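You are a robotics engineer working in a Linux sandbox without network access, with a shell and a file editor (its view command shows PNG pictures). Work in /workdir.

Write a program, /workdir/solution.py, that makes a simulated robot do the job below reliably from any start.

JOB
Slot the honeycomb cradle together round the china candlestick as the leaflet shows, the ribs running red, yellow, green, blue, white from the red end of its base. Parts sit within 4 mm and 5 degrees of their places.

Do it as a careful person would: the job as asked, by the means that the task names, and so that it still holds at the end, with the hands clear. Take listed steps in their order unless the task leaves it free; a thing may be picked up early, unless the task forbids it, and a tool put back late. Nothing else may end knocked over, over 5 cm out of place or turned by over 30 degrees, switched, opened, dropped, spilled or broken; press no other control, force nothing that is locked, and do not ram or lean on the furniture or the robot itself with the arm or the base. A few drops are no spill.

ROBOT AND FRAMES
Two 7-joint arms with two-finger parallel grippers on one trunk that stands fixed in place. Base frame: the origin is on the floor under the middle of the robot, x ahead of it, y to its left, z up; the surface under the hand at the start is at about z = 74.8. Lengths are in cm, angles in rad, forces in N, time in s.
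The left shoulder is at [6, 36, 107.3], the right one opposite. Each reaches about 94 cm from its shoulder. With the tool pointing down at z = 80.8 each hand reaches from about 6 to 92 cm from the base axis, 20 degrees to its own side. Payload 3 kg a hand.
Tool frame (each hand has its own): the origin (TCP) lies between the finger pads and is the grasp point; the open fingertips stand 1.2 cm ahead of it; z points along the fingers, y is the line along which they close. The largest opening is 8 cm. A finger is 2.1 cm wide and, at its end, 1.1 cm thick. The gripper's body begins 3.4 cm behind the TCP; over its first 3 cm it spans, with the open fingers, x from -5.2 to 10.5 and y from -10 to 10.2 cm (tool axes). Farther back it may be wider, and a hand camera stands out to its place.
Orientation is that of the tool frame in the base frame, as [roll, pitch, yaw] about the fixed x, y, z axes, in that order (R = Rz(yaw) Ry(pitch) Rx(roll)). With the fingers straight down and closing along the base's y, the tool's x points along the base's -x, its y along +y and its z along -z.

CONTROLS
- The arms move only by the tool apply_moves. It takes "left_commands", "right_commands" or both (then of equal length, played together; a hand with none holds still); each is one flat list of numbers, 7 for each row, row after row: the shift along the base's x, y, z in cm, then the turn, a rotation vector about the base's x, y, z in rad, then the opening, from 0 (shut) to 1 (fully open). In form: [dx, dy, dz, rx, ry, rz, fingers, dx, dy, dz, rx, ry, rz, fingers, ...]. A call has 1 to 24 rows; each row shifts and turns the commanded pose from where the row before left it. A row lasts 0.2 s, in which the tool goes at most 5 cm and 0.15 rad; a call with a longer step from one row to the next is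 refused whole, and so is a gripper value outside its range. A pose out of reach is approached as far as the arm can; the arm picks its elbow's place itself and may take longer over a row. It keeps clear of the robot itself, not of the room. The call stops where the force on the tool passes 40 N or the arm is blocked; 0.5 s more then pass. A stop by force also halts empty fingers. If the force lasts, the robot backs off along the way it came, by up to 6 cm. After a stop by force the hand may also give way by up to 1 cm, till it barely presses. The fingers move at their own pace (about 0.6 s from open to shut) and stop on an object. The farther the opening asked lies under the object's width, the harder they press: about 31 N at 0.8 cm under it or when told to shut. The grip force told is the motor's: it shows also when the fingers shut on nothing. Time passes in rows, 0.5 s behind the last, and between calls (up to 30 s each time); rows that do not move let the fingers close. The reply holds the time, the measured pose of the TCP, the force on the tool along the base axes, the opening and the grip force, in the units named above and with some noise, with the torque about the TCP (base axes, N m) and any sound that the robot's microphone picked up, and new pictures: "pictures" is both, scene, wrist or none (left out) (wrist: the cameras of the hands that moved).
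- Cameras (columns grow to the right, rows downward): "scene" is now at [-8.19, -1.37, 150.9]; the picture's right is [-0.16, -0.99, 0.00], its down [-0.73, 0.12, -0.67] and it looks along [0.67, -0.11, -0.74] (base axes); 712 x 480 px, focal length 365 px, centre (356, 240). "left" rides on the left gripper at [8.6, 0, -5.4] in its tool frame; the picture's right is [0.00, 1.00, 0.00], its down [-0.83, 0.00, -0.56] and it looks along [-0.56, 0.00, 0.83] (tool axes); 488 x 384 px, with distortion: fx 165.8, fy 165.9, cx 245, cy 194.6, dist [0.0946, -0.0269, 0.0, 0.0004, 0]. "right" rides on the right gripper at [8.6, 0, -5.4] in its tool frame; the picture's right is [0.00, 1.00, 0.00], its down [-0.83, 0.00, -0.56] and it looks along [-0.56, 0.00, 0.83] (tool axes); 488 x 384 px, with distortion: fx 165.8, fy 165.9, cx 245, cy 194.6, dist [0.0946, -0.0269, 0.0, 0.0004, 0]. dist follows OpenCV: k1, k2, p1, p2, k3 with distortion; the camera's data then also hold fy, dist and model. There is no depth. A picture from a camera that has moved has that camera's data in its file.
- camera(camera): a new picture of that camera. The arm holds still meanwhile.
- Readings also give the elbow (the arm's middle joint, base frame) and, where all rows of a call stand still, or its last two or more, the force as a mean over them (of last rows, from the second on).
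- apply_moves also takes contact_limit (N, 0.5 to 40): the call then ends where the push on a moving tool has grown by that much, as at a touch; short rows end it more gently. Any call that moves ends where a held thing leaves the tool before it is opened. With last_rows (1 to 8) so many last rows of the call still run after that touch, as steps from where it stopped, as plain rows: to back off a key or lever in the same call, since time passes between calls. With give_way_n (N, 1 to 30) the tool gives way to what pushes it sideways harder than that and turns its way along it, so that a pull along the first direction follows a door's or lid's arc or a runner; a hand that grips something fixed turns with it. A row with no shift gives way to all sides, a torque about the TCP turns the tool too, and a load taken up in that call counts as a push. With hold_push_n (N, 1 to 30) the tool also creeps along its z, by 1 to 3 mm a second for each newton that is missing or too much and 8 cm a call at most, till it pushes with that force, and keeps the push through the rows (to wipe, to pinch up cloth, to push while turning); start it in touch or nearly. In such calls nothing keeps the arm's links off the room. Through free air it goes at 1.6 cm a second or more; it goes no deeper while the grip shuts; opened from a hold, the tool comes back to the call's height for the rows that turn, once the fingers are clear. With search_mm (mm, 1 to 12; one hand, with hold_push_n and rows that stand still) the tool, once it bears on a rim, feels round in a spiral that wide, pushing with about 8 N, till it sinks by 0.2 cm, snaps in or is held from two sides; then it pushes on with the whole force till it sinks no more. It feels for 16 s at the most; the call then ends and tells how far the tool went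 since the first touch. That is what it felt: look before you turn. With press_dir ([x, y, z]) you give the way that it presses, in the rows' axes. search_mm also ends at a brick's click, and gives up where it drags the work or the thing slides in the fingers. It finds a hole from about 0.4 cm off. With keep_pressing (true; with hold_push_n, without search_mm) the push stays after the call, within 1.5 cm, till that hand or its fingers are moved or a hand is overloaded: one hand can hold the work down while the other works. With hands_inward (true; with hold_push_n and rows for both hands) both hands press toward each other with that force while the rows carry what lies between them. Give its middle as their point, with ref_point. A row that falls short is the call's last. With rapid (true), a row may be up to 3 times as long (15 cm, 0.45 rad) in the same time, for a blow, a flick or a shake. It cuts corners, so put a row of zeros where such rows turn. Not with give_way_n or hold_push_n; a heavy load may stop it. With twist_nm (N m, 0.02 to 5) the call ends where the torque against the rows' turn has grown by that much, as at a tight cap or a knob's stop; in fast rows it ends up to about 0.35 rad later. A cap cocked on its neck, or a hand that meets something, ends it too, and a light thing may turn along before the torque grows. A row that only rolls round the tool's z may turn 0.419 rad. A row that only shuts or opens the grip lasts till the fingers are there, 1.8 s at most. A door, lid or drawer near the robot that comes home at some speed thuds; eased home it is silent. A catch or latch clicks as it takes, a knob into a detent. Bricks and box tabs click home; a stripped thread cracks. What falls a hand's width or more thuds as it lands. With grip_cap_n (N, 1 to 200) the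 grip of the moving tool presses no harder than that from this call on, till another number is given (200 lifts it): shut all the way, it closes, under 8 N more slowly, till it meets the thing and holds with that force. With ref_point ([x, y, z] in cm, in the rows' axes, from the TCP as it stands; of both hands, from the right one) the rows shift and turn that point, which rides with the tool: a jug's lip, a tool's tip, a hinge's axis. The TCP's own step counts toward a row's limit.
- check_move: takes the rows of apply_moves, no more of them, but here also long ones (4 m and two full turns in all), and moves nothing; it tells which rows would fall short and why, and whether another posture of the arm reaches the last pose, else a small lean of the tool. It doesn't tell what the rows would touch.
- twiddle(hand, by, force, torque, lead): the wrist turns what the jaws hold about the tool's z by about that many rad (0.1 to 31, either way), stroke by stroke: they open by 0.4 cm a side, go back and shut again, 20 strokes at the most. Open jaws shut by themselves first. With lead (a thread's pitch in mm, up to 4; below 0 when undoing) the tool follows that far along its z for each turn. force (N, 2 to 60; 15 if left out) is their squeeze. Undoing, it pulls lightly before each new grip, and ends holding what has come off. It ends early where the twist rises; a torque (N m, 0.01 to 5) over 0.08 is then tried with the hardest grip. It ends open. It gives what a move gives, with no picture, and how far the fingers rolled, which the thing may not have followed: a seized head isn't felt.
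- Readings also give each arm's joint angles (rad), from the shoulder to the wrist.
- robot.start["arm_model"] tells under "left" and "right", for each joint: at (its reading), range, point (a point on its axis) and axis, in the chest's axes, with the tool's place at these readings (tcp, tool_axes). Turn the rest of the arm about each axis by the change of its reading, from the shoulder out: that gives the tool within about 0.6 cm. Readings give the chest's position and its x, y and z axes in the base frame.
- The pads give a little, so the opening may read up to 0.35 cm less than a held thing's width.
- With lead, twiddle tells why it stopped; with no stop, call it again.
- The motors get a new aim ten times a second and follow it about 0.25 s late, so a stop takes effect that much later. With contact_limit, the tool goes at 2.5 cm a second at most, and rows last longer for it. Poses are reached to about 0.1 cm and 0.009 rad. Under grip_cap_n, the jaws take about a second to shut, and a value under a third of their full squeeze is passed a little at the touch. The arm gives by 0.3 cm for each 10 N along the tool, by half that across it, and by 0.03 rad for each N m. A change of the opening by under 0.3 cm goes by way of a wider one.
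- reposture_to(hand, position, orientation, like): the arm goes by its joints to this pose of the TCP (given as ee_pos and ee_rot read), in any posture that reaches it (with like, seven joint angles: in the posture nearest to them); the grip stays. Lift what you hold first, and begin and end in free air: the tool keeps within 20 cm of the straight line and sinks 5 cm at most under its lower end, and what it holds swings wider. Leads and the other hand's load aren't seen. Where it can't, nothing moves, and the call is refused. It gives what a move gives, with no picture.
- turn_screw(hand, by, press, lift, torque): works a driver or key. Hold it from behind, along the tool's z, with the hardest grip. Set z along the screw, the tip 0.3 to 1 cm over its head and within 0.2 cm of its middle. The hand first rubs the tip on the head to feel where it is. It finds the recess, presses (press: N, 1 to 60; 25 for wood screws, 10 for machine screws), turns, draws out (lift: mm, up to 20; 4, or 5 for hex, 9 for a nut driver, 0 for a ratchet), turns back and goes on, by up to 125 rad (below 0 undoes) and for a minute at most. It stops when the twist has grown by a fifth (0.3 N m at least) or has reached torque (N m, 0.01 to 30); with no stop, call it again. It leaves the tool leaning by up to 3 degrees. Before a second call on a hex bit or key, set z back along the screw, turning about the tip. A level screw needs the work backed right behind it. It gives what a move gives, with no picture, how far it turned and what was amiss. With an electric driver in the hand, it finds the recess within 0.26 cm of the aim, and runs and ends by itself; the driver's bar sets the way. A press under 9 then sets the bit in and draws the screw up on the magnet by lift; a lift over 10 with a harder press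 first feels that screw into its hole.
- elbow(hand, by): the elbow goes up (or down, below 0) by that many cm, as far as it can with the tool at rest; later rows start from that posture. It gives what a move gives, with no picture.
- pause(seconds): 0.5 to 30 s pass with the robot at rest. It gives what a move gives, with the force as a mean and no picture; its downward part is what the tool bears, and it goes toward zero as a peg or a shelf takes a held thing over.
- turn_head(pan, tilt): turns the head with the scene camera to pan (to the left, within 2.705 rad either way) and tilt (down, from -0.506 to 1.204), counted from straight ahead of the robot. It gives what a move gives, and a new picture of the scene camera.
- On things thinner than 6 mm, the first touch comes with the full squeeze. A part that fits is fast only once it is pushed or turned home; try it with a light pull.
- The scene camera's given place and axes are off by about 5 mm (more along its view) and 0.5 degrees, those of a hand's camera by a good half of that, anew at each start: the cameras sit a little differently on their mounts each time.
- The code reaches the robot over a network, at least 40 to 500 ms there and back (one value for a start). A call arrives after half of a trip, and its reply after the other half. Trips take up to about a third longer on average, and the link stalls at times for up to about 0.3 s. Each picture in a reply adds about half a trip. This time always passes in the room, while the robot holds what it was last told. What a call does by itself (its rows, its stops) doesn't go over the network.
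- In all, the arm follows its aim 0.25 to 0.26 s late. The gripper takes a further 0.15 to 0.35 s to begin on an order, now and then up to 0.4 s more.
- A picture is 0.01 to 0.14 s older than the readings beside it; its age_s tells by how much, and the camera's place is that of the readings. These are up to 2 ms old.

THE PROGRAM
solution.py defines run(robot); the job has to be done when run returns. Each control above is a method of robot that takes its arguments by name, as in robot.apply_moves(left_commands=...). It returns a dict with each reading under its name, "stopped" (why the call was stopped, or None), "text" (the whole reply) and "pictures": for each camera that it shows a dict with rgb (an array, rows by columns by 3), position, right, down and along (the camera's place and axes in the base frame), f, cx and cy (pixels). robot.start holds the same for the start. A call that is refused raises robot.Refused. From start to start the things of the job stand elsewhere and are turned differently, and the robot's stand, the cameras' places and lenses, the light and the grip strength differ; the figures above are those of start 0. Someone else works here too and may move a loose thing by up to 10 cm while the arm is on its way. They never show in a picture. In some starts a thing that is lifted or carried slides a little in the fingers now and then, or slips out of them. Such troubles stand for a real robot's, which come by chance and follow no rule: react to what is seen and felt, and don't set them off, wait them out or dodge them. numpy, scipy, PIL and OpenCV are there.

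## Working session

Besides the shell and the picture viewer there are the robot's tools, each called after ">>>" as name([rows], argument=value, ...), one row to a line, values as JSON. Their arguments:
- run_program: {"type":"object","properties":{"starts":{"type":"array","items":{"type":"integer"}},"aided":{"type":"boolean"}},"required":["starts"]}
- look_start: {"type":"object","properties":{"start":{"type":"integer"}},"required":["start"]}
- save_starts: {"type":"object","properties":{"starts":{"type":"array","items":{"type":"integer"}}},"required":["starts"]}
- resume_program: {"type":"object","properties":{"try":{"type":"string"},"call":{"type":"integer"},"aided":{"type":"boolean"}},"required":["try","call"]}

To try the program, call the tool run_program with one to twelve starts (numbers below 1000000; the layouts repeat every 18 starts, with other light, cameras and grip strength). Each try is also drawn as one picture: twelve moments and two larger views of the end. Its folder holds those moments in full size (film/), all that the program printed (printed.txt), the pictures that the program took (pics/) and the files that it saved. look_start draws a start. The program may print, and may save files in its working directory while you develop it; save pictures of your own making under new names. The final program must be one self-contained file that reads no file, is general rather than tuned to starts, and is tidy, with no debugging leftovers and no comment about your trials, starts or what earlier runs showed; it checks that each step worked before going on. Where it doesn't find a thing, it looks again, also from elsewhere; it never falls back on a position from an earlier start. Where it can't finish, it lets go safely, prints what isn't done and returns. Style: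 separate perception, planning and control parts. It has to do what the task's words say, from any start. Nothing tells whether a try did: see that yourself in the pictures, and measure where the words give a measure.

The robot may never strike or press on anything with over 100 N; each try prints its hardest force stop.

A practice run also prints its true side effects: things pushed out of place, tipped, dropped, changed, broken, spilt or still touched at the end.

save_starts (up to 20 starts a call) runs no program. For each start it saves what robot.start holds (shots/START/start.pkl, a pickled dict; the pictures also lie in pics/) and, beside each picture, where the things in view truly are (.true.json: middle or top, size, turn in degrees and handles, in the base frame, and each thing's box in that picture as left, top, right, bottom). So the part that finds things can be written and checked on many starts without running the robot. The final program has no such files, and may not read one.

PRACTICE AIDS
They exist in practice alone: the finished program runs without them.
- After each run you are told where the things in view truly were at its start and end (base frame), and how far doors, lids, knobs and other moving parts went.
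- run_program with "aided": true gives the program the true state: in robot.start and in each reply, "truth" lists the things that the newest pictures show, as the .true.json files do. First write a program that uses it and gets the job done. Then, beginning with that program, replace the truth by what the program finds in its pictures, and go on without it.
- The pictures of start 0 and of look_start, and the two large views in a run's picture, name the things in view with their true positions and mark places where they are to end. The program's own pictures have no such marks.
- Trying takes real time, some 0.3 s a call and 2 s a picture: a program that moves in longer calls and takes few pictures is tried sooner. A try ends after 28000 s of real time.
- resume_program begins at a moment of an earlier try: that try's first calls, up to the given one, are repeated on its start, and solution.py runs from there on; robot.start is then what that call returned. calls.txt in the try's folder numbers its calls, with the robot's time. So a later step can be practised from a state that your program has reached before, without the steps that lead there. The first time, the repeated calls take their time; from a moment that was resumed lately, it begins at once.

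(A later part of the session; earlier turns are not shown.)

```bash
cd /workdir && cat src/c_perception.py
```

```text
# ======================================================================================================
# Perception
# ======================================================================================================

HUES = {"card": (16, 37, 0.38), "red": (-14, 12, 0.4), "yellow": (40, 65, 0.42), "green": (100, 168, 0.24),
        "china": (174, 206, 0.16), "blue": (208, 245, 0.34)}  # from, to, least saturation
STANDING_PLAY = (0.4, 0.4, 0.08, 0.01, 0.003, 0.03)  # cm along and rad about the axes of a part that stands free
SEATED_PLAY = (0.4, 0.4, 0.4, 0.01, 0.03, 0.02)  # the same for one that has been set into the cradle
SURE = 0.08  # the support from which a part counts as seen
DEBUG = None


class View:
    """A picture, and the place that it was taken from."""

    def __init__(self, picture, tool=None, opening=8.0, mount=None):
        self.lens = np.array([[picture["f"], 0, picture["cx"]], [0, picture.get("fy", picture["f"]), picture["cy"]],
                              [0, 0, 1]])
        self.distortion = np.asarray(picture.get("dist", np.zeros(5)), float)
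        axes = np.transpose([picture["right"], picture["down"], picture["along"]])
        self.camera = make_pose(picture["position"], Rotation.from_matrix(axes).as_matrix())
        self.tool = tool
        rgb = np.asarray(picture["rgb"], np.float32) + 1
        self.free = np.ones(rgb.shape[:2], np.uint8)
        if tool is not None:
            self._mask_gripper(opening)
        if mount is not None:
            self.camera = tool @ mount
        plain = rgb[(rgb.min(2) > 0.7 * rgb.max(2)) & (rgb.max(2) > 60) & (rgb.max(2) < 245)]
        cast = np.median(plain / plain.mean(1, keepdims=True), axis=0) if len(plain) > 100 else np.ones(3)
        self.image = (rgb / cast).astype(np.float32)
        self.tones = np.log(cv2.GaussianBlur(self.image, (0, 0), 0.6) + 25)

    def _mask_gripper(self, opening):
        for box in finger_boxes(self.tool, opening):
            corners = box[:3] + (np.array(list(itertools.product((-1, 1), repeat=3))) * box[3:6]) @ box[6:].reshape(3, 3)
            cv2.fillConvexPoly(self.free, cv2.convexHull(self.pixels(corners)[0].astype(np.int32)), 0)
        self.free[int(self.lens[1, 2] + 0.72 * self.lens[1, 1]):] = 0
        self.free = cv2.erode(self.free, np.ones((11, 11), np.uint8), borderValue=0)

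    @property
    def eye(self):
        return self.camera[:3, 3]

    def pixels(self, points):
        """Where points appear, and whether the picture shows that place."""
        local = (points - self.eye) @ self.camera[:3, :3]
        x, y = (local[..., i] / np.maximum(local[..., 2], 1e-3) for i in (0, 1))
        k1, k2, p1, p2, k3 = self.distortion
        r2 = np.minimum(x * x + y * y, 3.3)
        radial = 1 + r2 * (k1 + r2 * (k2 + r2 * k3))
        u = (x * radial + 2 * p1 * x * y + p2 * (r2 + 2 * x * x)) * self.lens[0, 0] + self.lens[0, 2]
        v = (y * radial + 2 * p2 * x * y + p1 * (r2 + 2 * y * y)) * self.lens[1, 1] + self.lens[1, 2]
        rows, columns = self.free.shape
        row, column = np.clip(v, 0, rows - 1).astype(int), np.clip(u, 0, columns - 1).astype(int)
        shown = (r2 < 3.3) & (local[..., 2] > 1) & (u > 0) & (v > 0) & (u < columns - 1) & (v < rows - 1)
        return np.stack([u, v], -1), shown & (self.free[row, column] > 0)

    def tint(self, colour):
        """How far each pixel has this colour, from 0 to 1."""
        hue, saturation, value = cv2.split(cv2.cvtColor(self.image, cv2.COLOR_RGB2HSV))
        if colour == "white":
            return (saturation < 0.2) * np.clip(2 * value / np.median(value) - 2.4, 0, 1)
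        low, high, least = HUES[colour]
        return (((hue - low) % 360 < high - low) & (saturation > least)).astype(np.float32)

    def rays(self, pixels):
        """Directions of pixels in the camera's frame."""
        flat = cv2.undistortPointsIter(np.reshape(pixels, (-1, 1, 2)).astype(float), self.lens, self.distortion,
                                       None, None, (3, 30, 1e-9))[:, 0]
        return unit(np.column_stack([flat, np.ones(len(flat))]))


def sample(image, pixels):
    return cv2.remap(image, pixels.astype(np.float32), None, cv2.INTER_LINEAR, borderMode=cv2.BORDER_REPLICATE)


def matched_rays(views):
    """Features seen in two views each, as the views' numbers and the rays in their cameras' frames."""
    sift, matcher, features = cv2.SIFT_create(contrastThreshold=0.012), cv2.BFMatcher(), []
    for view in views:
        grey = np.clip(view.image.mean(2) * 130 / np.mean(view.image), 0, 255).astype(np.uint8)
        grey, free = (cv2.resize(image, None, fx=2, fy=2, interpolation=way)
                      for image, way in ((grey, cv2.INTER_CUBIC), (view.free, cv2.INTER_NEAREST)))
        points, codes = sift.detectAndCompute(grey, free)
        features.append((view.rays((np.array([p.pt for p in points]) + 0.25) / 2 - 0.5), codes))
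    pairs = [(i, j, *features[i][0][best.queryIdx], *features[j][0][best.trainIdx])
             for i, j in itertools.combinations(range(len(views)), 2)
             if np.linalg.norm(views[i].eye - views[j].eye) > 2
             for best, second in matcher.knnMatch(features[i][1], features[j][1], k=2)
             if best.distance < 0.75 * second.distance]
    pairs = np.reshape(pairs, (-1, 8))
    return pairs[:, 0].astype(int), pairs[:, 1].astype(int), pairs[:, 2:5], pairs[:, 5:]


def calibrate(views):
    """The camera's pose on the tool, from the need that rays to the same feature meet.

    Returns it with the features' places."""
    first, second, rays_a, rays_b = matched_rays(views)
    tools = np.array([view.tool for view in views])
    nominal = inverse(views[0].tool) @ views[0].camera

    def mount(change):
        return nominal @ make_pose(change[:3], matrix(change[3:]))

    def lines(change):
        cameras = tools @ mount(change)
        return [(cameras[i, :3, 3], np.einsum("nij,nj->ni", cameras[i, :3, :3], rays))
                for i, rays in ((first, rays_a), (second, rays_b))]

    def misses(change):
        (eye_a, a), (eye_b, b) = lines(change)
        plane_a, plane_b = np.cross(eye_b - eye_a, a), np.cross(eye_b - eye_a, b)
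        return views[0].lens[0, 0] * (plane_a * b).sum(1) / np.sqrt((plane_a ** 2 + plane_b ** 2).sum(1))

    change = np.zeros(6)
    for tolerance in (10, 4, 2, 1.2):
        good = np.abs(misses(change)) < tolerance
        change = least_squares(lambda x: np.append(misses(x)[good], x * np.repeat((0.3, 15), 3)), change,
                               loss="cauchy", f_scale=tolerance / 4).x
    (eye_a, a), (eye_b, b) = lines(change)
    normal = np.cross(a, b)
    depth = (np.cross(eye_b - eye_a, b) * normal).sum(1) / np.maximum((normal ** 2).sum(1), 1e-9)
    good &= (np.linalg.norm(normal, axis=1) > 0.12) & (depth > 5)
    return mount(change), (eye_a + depth[:, None] * a)[good]


class EdgeScan:
    """How strongly the views show edges beside the visible edges of some parts, across each of them."""

    def __init__(self, parts, views, others, reach):
        self.offsets = np.arange(-reach, reach + 0.1, 0.5)  # in pixels
        rows = [self._scan(part, view, [*parts, *others]) + (k, n)
                for k, part in enumerate(parts) for n, view in enumerate(views)]
        self.points, self.across, self.strength = (np.concatenate([row[i] for row in rows]) for i in range(3))
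        self.part, self.view = (np.concatenate([np.full(len(row[0]), row[i]) for row in rows]) for i in (3, 4))

    def _scan(self, part, view, things):
        points, across = part.shape.edges(apply(inverse(part.pose), view.eye))
        points, across = apply(part.pose, points), across @ part.pose[:3, :3].T
        shown = view.pixels(points)[1]
        for thing in things:
            if not shown.any():
                break
            local = inverse(thing.pose)
            shown[shown] = ~thing.shape.hides(apply(local, points[shown]), apply(local, view.eye))
        points, across = points[shown], across[shown]
        if not len(points):
            return points, across, np.zeros((0, len(self.offsets)))
        at = view.pixels(points)[0]
        along = unit(view.pixels(points + 0.01 * np.cross(across, unit(points - view.eye)))[0] - at)
        normal = along[:, ::-1] * (1, -1)
        pixels_per_cm = ((view.pixels(points + 0.01 * across)[0] - at) * normal).sum(1) * 100
        steps = np.arange(self.offsets[0] - 0.5, self.offsets[-1] + 0.6, 0.5)
        line = at[:, None] + steps[:, None] * normal[:, None]
        tones = np.mean([sample(view.tones, line + aside * along[:, None]) for aside in (-1.2, 0, 1.2)], axis=0)
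        change = tones[:, 2:] - tones[:, :-2]
        change = np.linalg.norm(2 * change - change.mean(2, keepdims=True), axis=2)
        return points, across * pixels_per_cm[:, None], change / (change + 0.12)

    def levers(self, frame, rows=slice(None)):
        """Pixels that each point moves across its edge for a shift (cm) and a turn (rad) in a frame's axes."""
        across = self.across[rows] @ frame[:3, :3]
        return np.hstack([across, np.cross(apply(inverse(frame), self.points[rows]), across)])

    def score(self, moves):
        """The mean strength under the points when they are moved by so many pixels, for each column of moves."""
        cells = np.clip(np.rint((moves - self.offsets[0]) * 2), 0, len(self.offsets) - 1).astype(int)
        return np.take_along_axis(self.strength, cells, 1).mean(0)

    def nearest(self, within):
        """For each point, the offset of the best edge near it and how much to trust that."""
        left, middle, right = self.strength[:, :-2], self.strength[:, 1:-1], self.strength[:, 2:]
        worth = middle * (middle > left) * (middle >= right) * np.exp(-0.5 * (self.offsets[1:-1] / within) ** 2)
        best = np.arange(len(worth)), worth.argmax(1)
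        bend = np.minimum(left[best] + right[best] - 2 * middle[best], -1e-6)
        return self.offsets[1:-1][best[1]] + np.clip(0.25 * (left[best] - right[best]) / bend, -0.25, 0.25), worth[best]


def moved(pose, change):
    return pose @ make_pose(change[:3], matrix(change[3:]))


def adjust(groups, views, others, play, with_mounts=()):
    """Moves groups of parts, each as one body, till their edges lie on those in the views.

    play gives how far a group is expected to be off along and about the axes of its first part.  with_mounts
    lists sets of views from one hand, whose camera's pose on the tool is then adjusted too."""
    parts = [part for group in groups for part in group]
    group_of = np.array([k for k, group in enumerate(groups) for _ in group])
    bodies = len(groups) + len(with_mounts)
    stiffness = np.concatenate([1 / np.square(play)] * len(groups) + [np.repeat((4, 1e4), 3)] * len(with_mounts))
    total = np.zeros(6 * bodies)
    for within in (1.5, 1.1, 0.8, 0.6):
        scan = EdgeScan(parts, views, others, 4)
        offsets, trust = scan.nearest(within)
        levers = np.zeros((len(offsets), bodies, 6))
        for k, group in enumerate(groups):
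            rows = group_of[scan.part] == k
            levers[rows, k] = scan.levers(group[0].pose, rows)
        for k, shared in enumerate(with_mounts, len(groups)):
            for view in shared:
                rows = scan.view == views.index(view)
                levers[rows, k] = -scan.levers(view.camera, rows)
        levers, change = levers.reshape(len(offsets), 6 * bodies), np.zeros(6 * bodies)
        for _ in range(4):
            weights = 0.5 * trust / (1 + ((offsets - levers @ change) / (0.6 * within)) ** 2)
            change = np.linalg.solve(levers.T @ (weights[:, None] * levers) + np.diag(stiffness),
                                     levers.T @ (weights * offsets) - stiffness * total)
        total += change
        for group, step in zip(groups, change.reshape(-1, 6)):
            motion = moved(group[0].pose, step) @ inverse(group[0].pose)
            for part in group:
                part.pose = motion @ part.pose
        for shared, step in zip(with_mounts, change.reshape(-1, 6)[len(groups):]):
            for view in shared:
                view.camera = moved(view.camera, step)


def slide_to_fit(parts, views, others, reach):
    """Moves parts as one body to where their edges fit best, within a reach along and about the first one's axes."""
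    scan = EdgeScan(parts, views, others, 14)
    if not len(scan.points):
        return
    levers = scan.levers(parts[0].pose)[::1 + len(scan.points) // 1500]
    scan.strength = ndimage.gaussian_filter1d(scan.strength[::1 + len(scan.points) // 1500], 1.2, axis=1)
    counts = np.ceil(np.multiply(reach, np.sqrt(np.mean(levers ** 2, axis=0))) / 0.7).astype(int).clip(0, 8)
    changes = np.array(list(itertools.product(*(np.arange(-n, n + 1) * r / max(n, 1) for n, r in zip(counts, reach)))))
    scores = np.concatenate([scan.score(levers @ some.T) for some in np.array_split(changes, 1 + len(changes) // 500)])
    motion = moved(parts[0].pose, changes[scores.argmax()]) @ inverse(parts[0].pose)
    for part in parts:
        part.pose = motion @ part.pose


def evidence(part, views, others):
    """How much better the views show edges under the part's own than beside them, summed, and how much they show."""
    scan = EdgeScan([part], views, others, 4)
    on_edge = np.abs(scan.offsets) < 0.6
    gain = scan.strength[:, on_edge].mean(1) - scan.strength[:, ~on_edge].mean(1)
    weights = np.minimum(np.linalg.norm(scan.across, axis=1) / 10, 1) ** 2
    return gain @ weights, weights.sum()


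def support(part, views, others):
    """How well the views bear out a part's pose: about 0 where it is not."""
    gain, amount = evidence(part, views, others)
    return gain / (amount + 20)


def slide_along(part, views, others, play):
    """Moves a part to where it fits best along its own line, anywhere on which its long edges would fit."""
    trials = {way: replace(part, pose=part.pose @ shift(way)) for way in range(-10, 11, 2)}
    for trial in trials.values():
        slide_to_fit([trial], views, others, (1.0, 0.0, 0.0, 0.0, 0.0, 0.0))
    gains = {way: max(evidence(trial, views, others)[0], 0.0) for way, trial in trials.items()}
    best = trials[max(trials, key=lambda way: 0.96 * gains[way] if way else gains[way] + 0.5)]
    if np.linalg.norm(best.top - part.top) > 0.6:
        part.pose = best.pose
        adjust([[part]], views, others, play)


def best_views(part, views, count=6):
    """The views that show the part largest."""
    points = apply(part.pose, part.shape.points[::7])
    sizes = [view.pixels(points)[1] @ np.linalg.norm(points - view.eye, axis=1) ** -2 for view in views]
    return [views[k] for k in np.argsort(sizes)[::-1][:count]]


class Chart:
    """A level plane above the bench, on which views are laid out as if seen from above."""
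    CELL = 0.2

    def __init__(self, views, area, level):
        x, y = np.meshgrid(np.arange(*area[:2], self.CELL), np.arange(*area[2:], self.CELL))
        self.points, self.sheets = np.dstack([x, y, np.full_like(x, level)]).astype(np.float32), []
        for view in views:
            pixels, shown = view.pixels(self.points)
            distance = np.linalg.norm(view.eye - self.points, axis=2)
            weight = ((view.eye[2] - level) / distance / np.maximum(distance / 22, 1)) ** 2
            weight *= cv2.erode(shown.astype(np.uint8), np.ones((5, 5), np.uint8))
            self.sheets.append((view, pixels.astype(np.float32), weight.astype(np.float32)))

    def share(self, colour):
        """The share of the views in which each place has this colour."""
        return (sum(weight * sample(view.tint(colour), pixels) for view, pixels, weight in self.sheets)
                / (sum(weight for *_, weight in self.sheets) + 1e-3))

    def vacant(self, parts):
        """Where none of the parts stands."""
        vacant = np.ones(self.points.shape[:2], np.float32)
        for part in parts:
            local, bounds = apply(inverse(part.pose), self.points)[..., :2], part.shape.bounds[:, :2]
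            vacant[((local > bounds[0] - 1.2) & (local < bounds[1] + 1.2)).all(2)] = 0
        return vacant

    def grain(self):
        """For a heading, how much the edges in the views run along it (above 0) or across it (below 0)."""
        total = 0
        for view, pixels, weight in self.sheets:
            along_y, along_x = np.gradient(sample(view.tones, pixels), axis=(0, 1))
            slope = along_x + 1j * along_y
            total = total - weight * (slope ** 2).sum(2) / ((np.abs(slope) ** 2).sum(2) + 0.01)
        total /= sum(weight for *_, weight in self.sheets) + 0.2
        return lambda yaw: (total * np.exp(-2j * np.radians(yaw))).real.astype(np.float32)

    def best_fits(self, layer, stencil, count):
        """The poses at which a stencil of weighted rectangles (x0, x1, y0, y1, weight) covers the most of a layer."""
        half = int(np.abs(np.array(stencil)[:, :4]).max() * 1.2 / self.CELL)
        x, y = np.meshgrid(*[np.arange(-half, half + 1) * self.CELL] * 2)
        best, yaws = np.full(self.points.shape[:2], -np.inf), np.zeros(self.points.shape[:2])
        for yaw in range(0, 180, 3):
            cosine, sine = turn("z", yaw)[:2, 0]
            u, v = cosine * x + sine * y, cosine * y - sine * x
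            patches = [((x0 < u) & (u < x1) & (y0 < v) & (v < y1), weight) for x0, x1, y0, y1, weight in stencil]
            kernel = sum(patch * np.float32(weight / patch.sum()) for patch, weight in patches)
            score = cv2.filter2D(layer(yaw), -1, kernel, borderType=cv2.BORDER_CONSTANT)
            yaws[score > best], best = yaw, np.maximum(score, best)
        fits = []
        for _ in range(count):
            cell = np.unravel_index(best.argmax(), best.shape)
            fits.append(shift(*self.points[cell]) @ turn("z", yaws[cell]))
            local = np.abs(apply(inverse(fits[-1]), self.points))
            best[(local[..., 0] < 4) & (local[..., 1] < 1.2)] = -np.inf
        return fits


def rim_stencil(kind):
    """Edges run along the sides of a board's rim, and across it at its ends and in its cells."""
    half, height = BOARD[kind]
    spans = np.sort([x for x, z in outline(kind, "") if z == height]).reshape(-1, 2)
    strips = [(x0, x1, y - wide, y + wide, weight / len(spans)) for x0, x1 in spans for y, wide, weight in
              ((0.5, 0.15, 1), (-0.5, 0.15, 1), (0, 0.2, -1), (1.15, 0.25, -0.3), (-1.15, 0.25, -0.3))]
    return strips + [(x - 0.2, x + 0.2, -0.5, 0.5, -min(0.2, 1.2 / spans.size)) for x in spans.ravel()]


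def find_base(views, area):
    """The base: a large plain sheet of card with a red patch at one end."""
    chart = Chart(views, area, BASE_LEVEL)
    card, red = chart.share("card"), chart.share("red")
    plain = cv2.erode(card, np.ones((3, 3), np.uint8))
    pose = chart.best_fits(lambda yaw: plain, [(-11, 11, -8.5, 8.5, 1), (-14.5, 14.5, 11, 14, -0.2),
                                               (-14.5, 14.5, -14, -11, -0.2), (-14.5, 14.5, -8.5, 8.5, 0.5)], 1)[0]
    local = apply(inverse(pose), chart.points)
    inside = (np.abs(local[..., 0]) < 17) & (np.abs(local[..., 1]) < 4.5)
    patch = inside & (red > 0.5) & (np.abs(local[..., 0]) > 9)
    if card[inside].mean() < 0.6 or patch.sum() * chart.CELL ** 2 < 5:
        return None
    x, y, _ = np.median(local[patch], axis=0)
    return Part("base", pose=pose @ shift(x - 13 * np.sign(x), y) @ turn("z", 180 * (x > 0)), seated=True)


def proposals(part, views, level, area, known):
    """Poses at which the views may show a part like this one, upright on the bench or in a rack."""
    kind, colour = part.kind, part.colour
    if kind == "stick":
        chart = Chart(views, area, level + REST_LEVEL)
        china = chart.share("china")
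        pose = chart.best_fits(lambda yaw: china, [(-11.5, 11.5, -1, 1, 1), (-13, 13, 3, 5, -0.3),
                                                   (-13, 13, -5, -3, -0.3)], 1)[0]
        return [pose, pose @ turn("z", 180)]
    half, height = BOARD[kind]
    poses = []
    for floor in (RACK_LEVEL, BENCH_LEVEL):
        chart = Chart(views, area, level + floor + height)
        vacant = chart.vacant(known)
        if colour:
            tape = np.sqrt(chart.share(colour)) * vacant
            fits = chart.best_fits(lambda yaw: tape, [(TAPE[0], half, -0.5, 0.5, 1), (-half, -TAPE[0], -0.5, 0.5, 1),
                                                      (-5.5, 5.5, -0.5, 0.5, -1), (-8, 8, 1, 2, -2),
                                                      (-8, 8, -2, -1, -2)], 3)
        else:
            grain, card = chart.grain(), cv2.dilate(chart.share("card"), np.ones((7, 7), np.uint8)) ** 2 * vacant
            fits = chart.best_fits(lambda yaw: grain(yaw) * card, rim_stencil(kind), 8)
        poses += [raised(pose, -height) for pose in fits]
    return poses


def settle(part, views, others, reach=(1.0, 0.4, 0.0, 0.0, 0.0, 0.03)):
    """Fits a standing part to the views, and tells how well they bear it out."""
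    views = best_views(part, views)
    slide_to_fit([part], views, others, reach)
    adjust([[part]], views, others, STANDING_PLAY)
    return support(part, views, others)


def remeasure(part, views, others):
    """Fits a part that stands upright or leans in its rack, and tells how well the views bear it out."""
    views, start, height = best_views(part, views), levelled(part.pose), part.shape.bounds[1, 2]
    trial = replace(part, pose=start)
    settle(trial, views, others)
    slide_along(trial, views, others, STANDING_PLAY)
    best = support(trial, views, others), levelled(trial.pose)
    for lean, pivot in itertools.product((RACK_LEAN, -RACK_LEAN), (0, height)) if height > 4 else ():
        trial.pose = start @ shift(z=pivot) @ turn("x", lean) @ shift(z=-pivot)
        score = 0.8 * settle(trial, views, others, (1.0, 0.4, 0.0, 0.04, 0.0, 0.03))
        if score > best[0]:
            best = score, levelled(trial.pose) @ turn("x", lean_of(trial.pose))
    if DEBUG: print('   remeasure', round(best[0], 2), round(lean_of(best[1])))
    score, part.pose = best
    return score


def support_near(part, view, others):
    """How well one view bears out that the part still stands about where it did."""
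    trial = replace(part)
    adjust([[trial]], [view], others, STANDING_PLAY)
    if DEBUG: print('   still', round(support(trial, [view], others), 2))
    return support(trial, [view], others)


def has_swung(part, grasp, view):
    """Whether a hand's own view shows the board that it holds swung far down between the pads."""
    def fit(swing, slide):
        trial = replace(part, pose=view.tool @ hanging(grasp, swing, slide))
        slide_to_fit([trial], [view], [], (0.0, 0.12, 0.0, 0.0, 0.0, 0.01))
        return evidence(trial, [view], [])[0]

    little, far = (max(fit(swing, slide) for swing in swings for slide in (-0.2, 0.5, 1.2))
                   for swings in ((0, 4, 8, 12), (20, 25, 30, 35, 40)))
    if DEBUG: print('   hang', round(little, 1), round(far, 1))
    return far > little


def seat_error(part, views, others):
    """A part's pose in its seat's frame as the views show it, home or caught on the way there, or None."""
    if not views:
        return None
    slope, fits = np.degrees(1.0 / part.shape.bounds[1, 0]), []
    for height, pitch in ((0.0, 0.0), (1.7, 0.0), (1.0, slope), (1.0, -slope)):
        trial = replace(part, pose=part.pose @ shift(z=height) @ turn("y", pitch))
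        slide_to_fit([trial], views, others, (0.8, 0.3, 0.8, 0.0, 0.04, 0.0))
        adjust([[trial]], views, others, SEATED_PLAY)
        fits.append((evidence(trial, views, others)[0] * (0.72 if height else 1.0), trial))
    best = max(fits, key=lambda fit: fit[0])[1]
    slide_along(best, views, others, SEATED_PLAY)
    if DEBUG: print('   seat', part.name, (inverse(part.pose) @ best.pose)[:3, 3], np.degrees(rotvec((inverse(part.pose) @ best.pose)[:3, :3])), round(support(best, views, others), 2))
    return inverse(part.pose) @ best.pose if support(best, views, others) > SURE else None


def find_parts(bench, views, area, wanted, fit=settle):
    """Gives a pose to each of the wanted parts that the views show, the best fits first."""
    def looks(part):
        return part.colour or part.kind

    for _, alike in itertools.groupby(sorted(wanted, key=looks), looks):
        alike, known = list(alike), bench.placed()
        guesses = [Part(kind, alike[0].colour, pose) for pose in proposals(alike[0], views, bench.level, area, known)
                   for kind in sorted({part.kind for part in alike})]
        scored = sorted(((fit(guess, views, known), guess) for guess in guesses), key=lambda pair: -pair[0])
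        for score, guess in scored:
            part = next((part for part in alike if part.pose is None and part.kind == guess.kind), None)
            if DEBUG: DEBUG.append((guess, score))
            if part and score > SURE and gap(guess.solid(), np.vstack([p.solid() for p in bench.placed()])) > -0.3:
                part.pose = guess.pose


def sort_ribs(bench, views):
    """Tells lower from upper ribs by their cut-outs.  In doubt, a rib is taken to be like those next to it."""
    ribs = [part for part in bench.placed() if part.colour]

    def lowerness(rib):
        trials = [Part(kind, rib.colour, raised(rib.pose, BOARD[rib.kind][1] - BOARD[kind][1])) for kind in ("lower", "upper")]
        return np.subtract(*(evidence(trial, best_views(rib, views), bench.placed(rib))[0] for trial in trials))

    own = {rib: lowerness(rib) for rib in ribs}
    votes = {rib: own[rib] + 0.3 * sum(own[other] for other in ribs if other is not rib
                                       and np.linalg.norm(other.pose[:3, 3] - rib.pose[:3, 3]) < 8) for rib in ribs}
    if DEBUG: print('lowerness', np.round(sorted(own.values())))
    for colour in COLOURS:
        lower, upper = (part for part in bench.parts if part.colour == colour)
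        if votes.get(lower, 0) < votes.get(upper, 0):
            lower.pose, upper.pose = (raised(rib.pose, lift) if rib in ribs else None
                                      for rib, lift in ((upper, 0.2), (lower, -0.2)))


def likely_leaflet(bench):
    """A box round all the room behind the base in which the leaflet's board may stand."""
    return boxes(shift(*bench.spot(17, 0, BENCH_LEVEL)) @ turn("y", 29), (0, 12, -44, 18, 0, LEAFLET[1]))


def unknown_bench(base):
    """The bench round a base, with room set aside for all that may stand on it."""
    bench = Bench(base)
    bench.fixtures = [bench.blanket(8.0), likely_leaflet(bench)]
    return bench


def find_leaflet(cloud, bench):
    """A box round the leaflet's board, which is the steep plane that most features lie in, or None."""
    cloud = cloud[(np.abs(cloud - bench.spot(28, 0, 13)) < (24, 50, 14)).all(1)]
    for part in bench.placed():
        local = apply(inverse(part.pose), cloud)
        cloud = cloud[((local < part.shape.bounds[0] - 1) | (local > part.shape.bounds[1] + 1)).any(1)]
    if len(cloud) < 40:
        return None
    corners = cloud[np.random.default_rng(0).integers(len(cloud), size=(600, 3))]
    normals = unit(np.cross(corners[:, 1] - corners[:, 0], corners[:, 2] - corners[:, 0]))
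    inliers = np.abs(cloud @ normals.T - (corners[:, 0] * normals).sum(1)) < 0.5
    inliers &= (np.abs(normals[:, 2]) < 0.7) & (np.abs(normals[:, 0]) > 0.4)
    points = cloud[inliers[:, inliers.sum(0).argmax()]]
    if len(points) < 40:
        return None
    normal = np.linalg.svd(points - points.mean(0), full_matrices=False)[2][2]
    normal *= np.sign(normal[0])
    sideways = unit(np.cross((0, 0, 1), normal))
    upward = np.cross(normal, sideways)
    foot = points.mean(0) - upward * (points[:, 2].mean() - bench.level - BENCH_LEVEL) / upward[2]
    right, left = np.percentile((points - foot) @ sideways, (1, 99))
    unseen = max(LEAFLET[0] - (left - right) - 2.0, 3.0)
    if DEBUG: print(len(points), len(cloud), 'foot', foot, 'normal', normal, 'span', left - right, 'ends', foot + sideways * left, foot + sideways * right)
    return boxes(make_pose(foot, np.transpose([normal, sideways, upward])),
                 (-0.2, 3.0, right - unseen, left + unseen, 0, LEAFLET[1]))


def read_bench(bench, views):
    """Finds the parts in both hands' views, and fits the parts and the cameras' mounts to each other."""
    everything = [view for hand in HANDS for view in views[hand]]

    def find(*kinds):
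        find_parts(bench, everything, bench.area, [p for p in bench.parts if p.kind in kinds and p.pose is None])

    def fit_all():
        adjust([[part] for part in bench.placed()], everything, [], (0.5, 0.5, 0.4, 0.01, 0.005, 0.03), views.values())

    bench.base = find_base(everything, bench.surroundings) or bench.base
    settle(bench.base, everything, [], (1.0, 1.0, 0.3, 0.0, 0.0, 0.05))
    find("stick", "lower", "upper")
    fit_all()
    sort_ribs(bench, everything)
    fit_all()
    find("wall")
    find("rail")
    fit_all()
```

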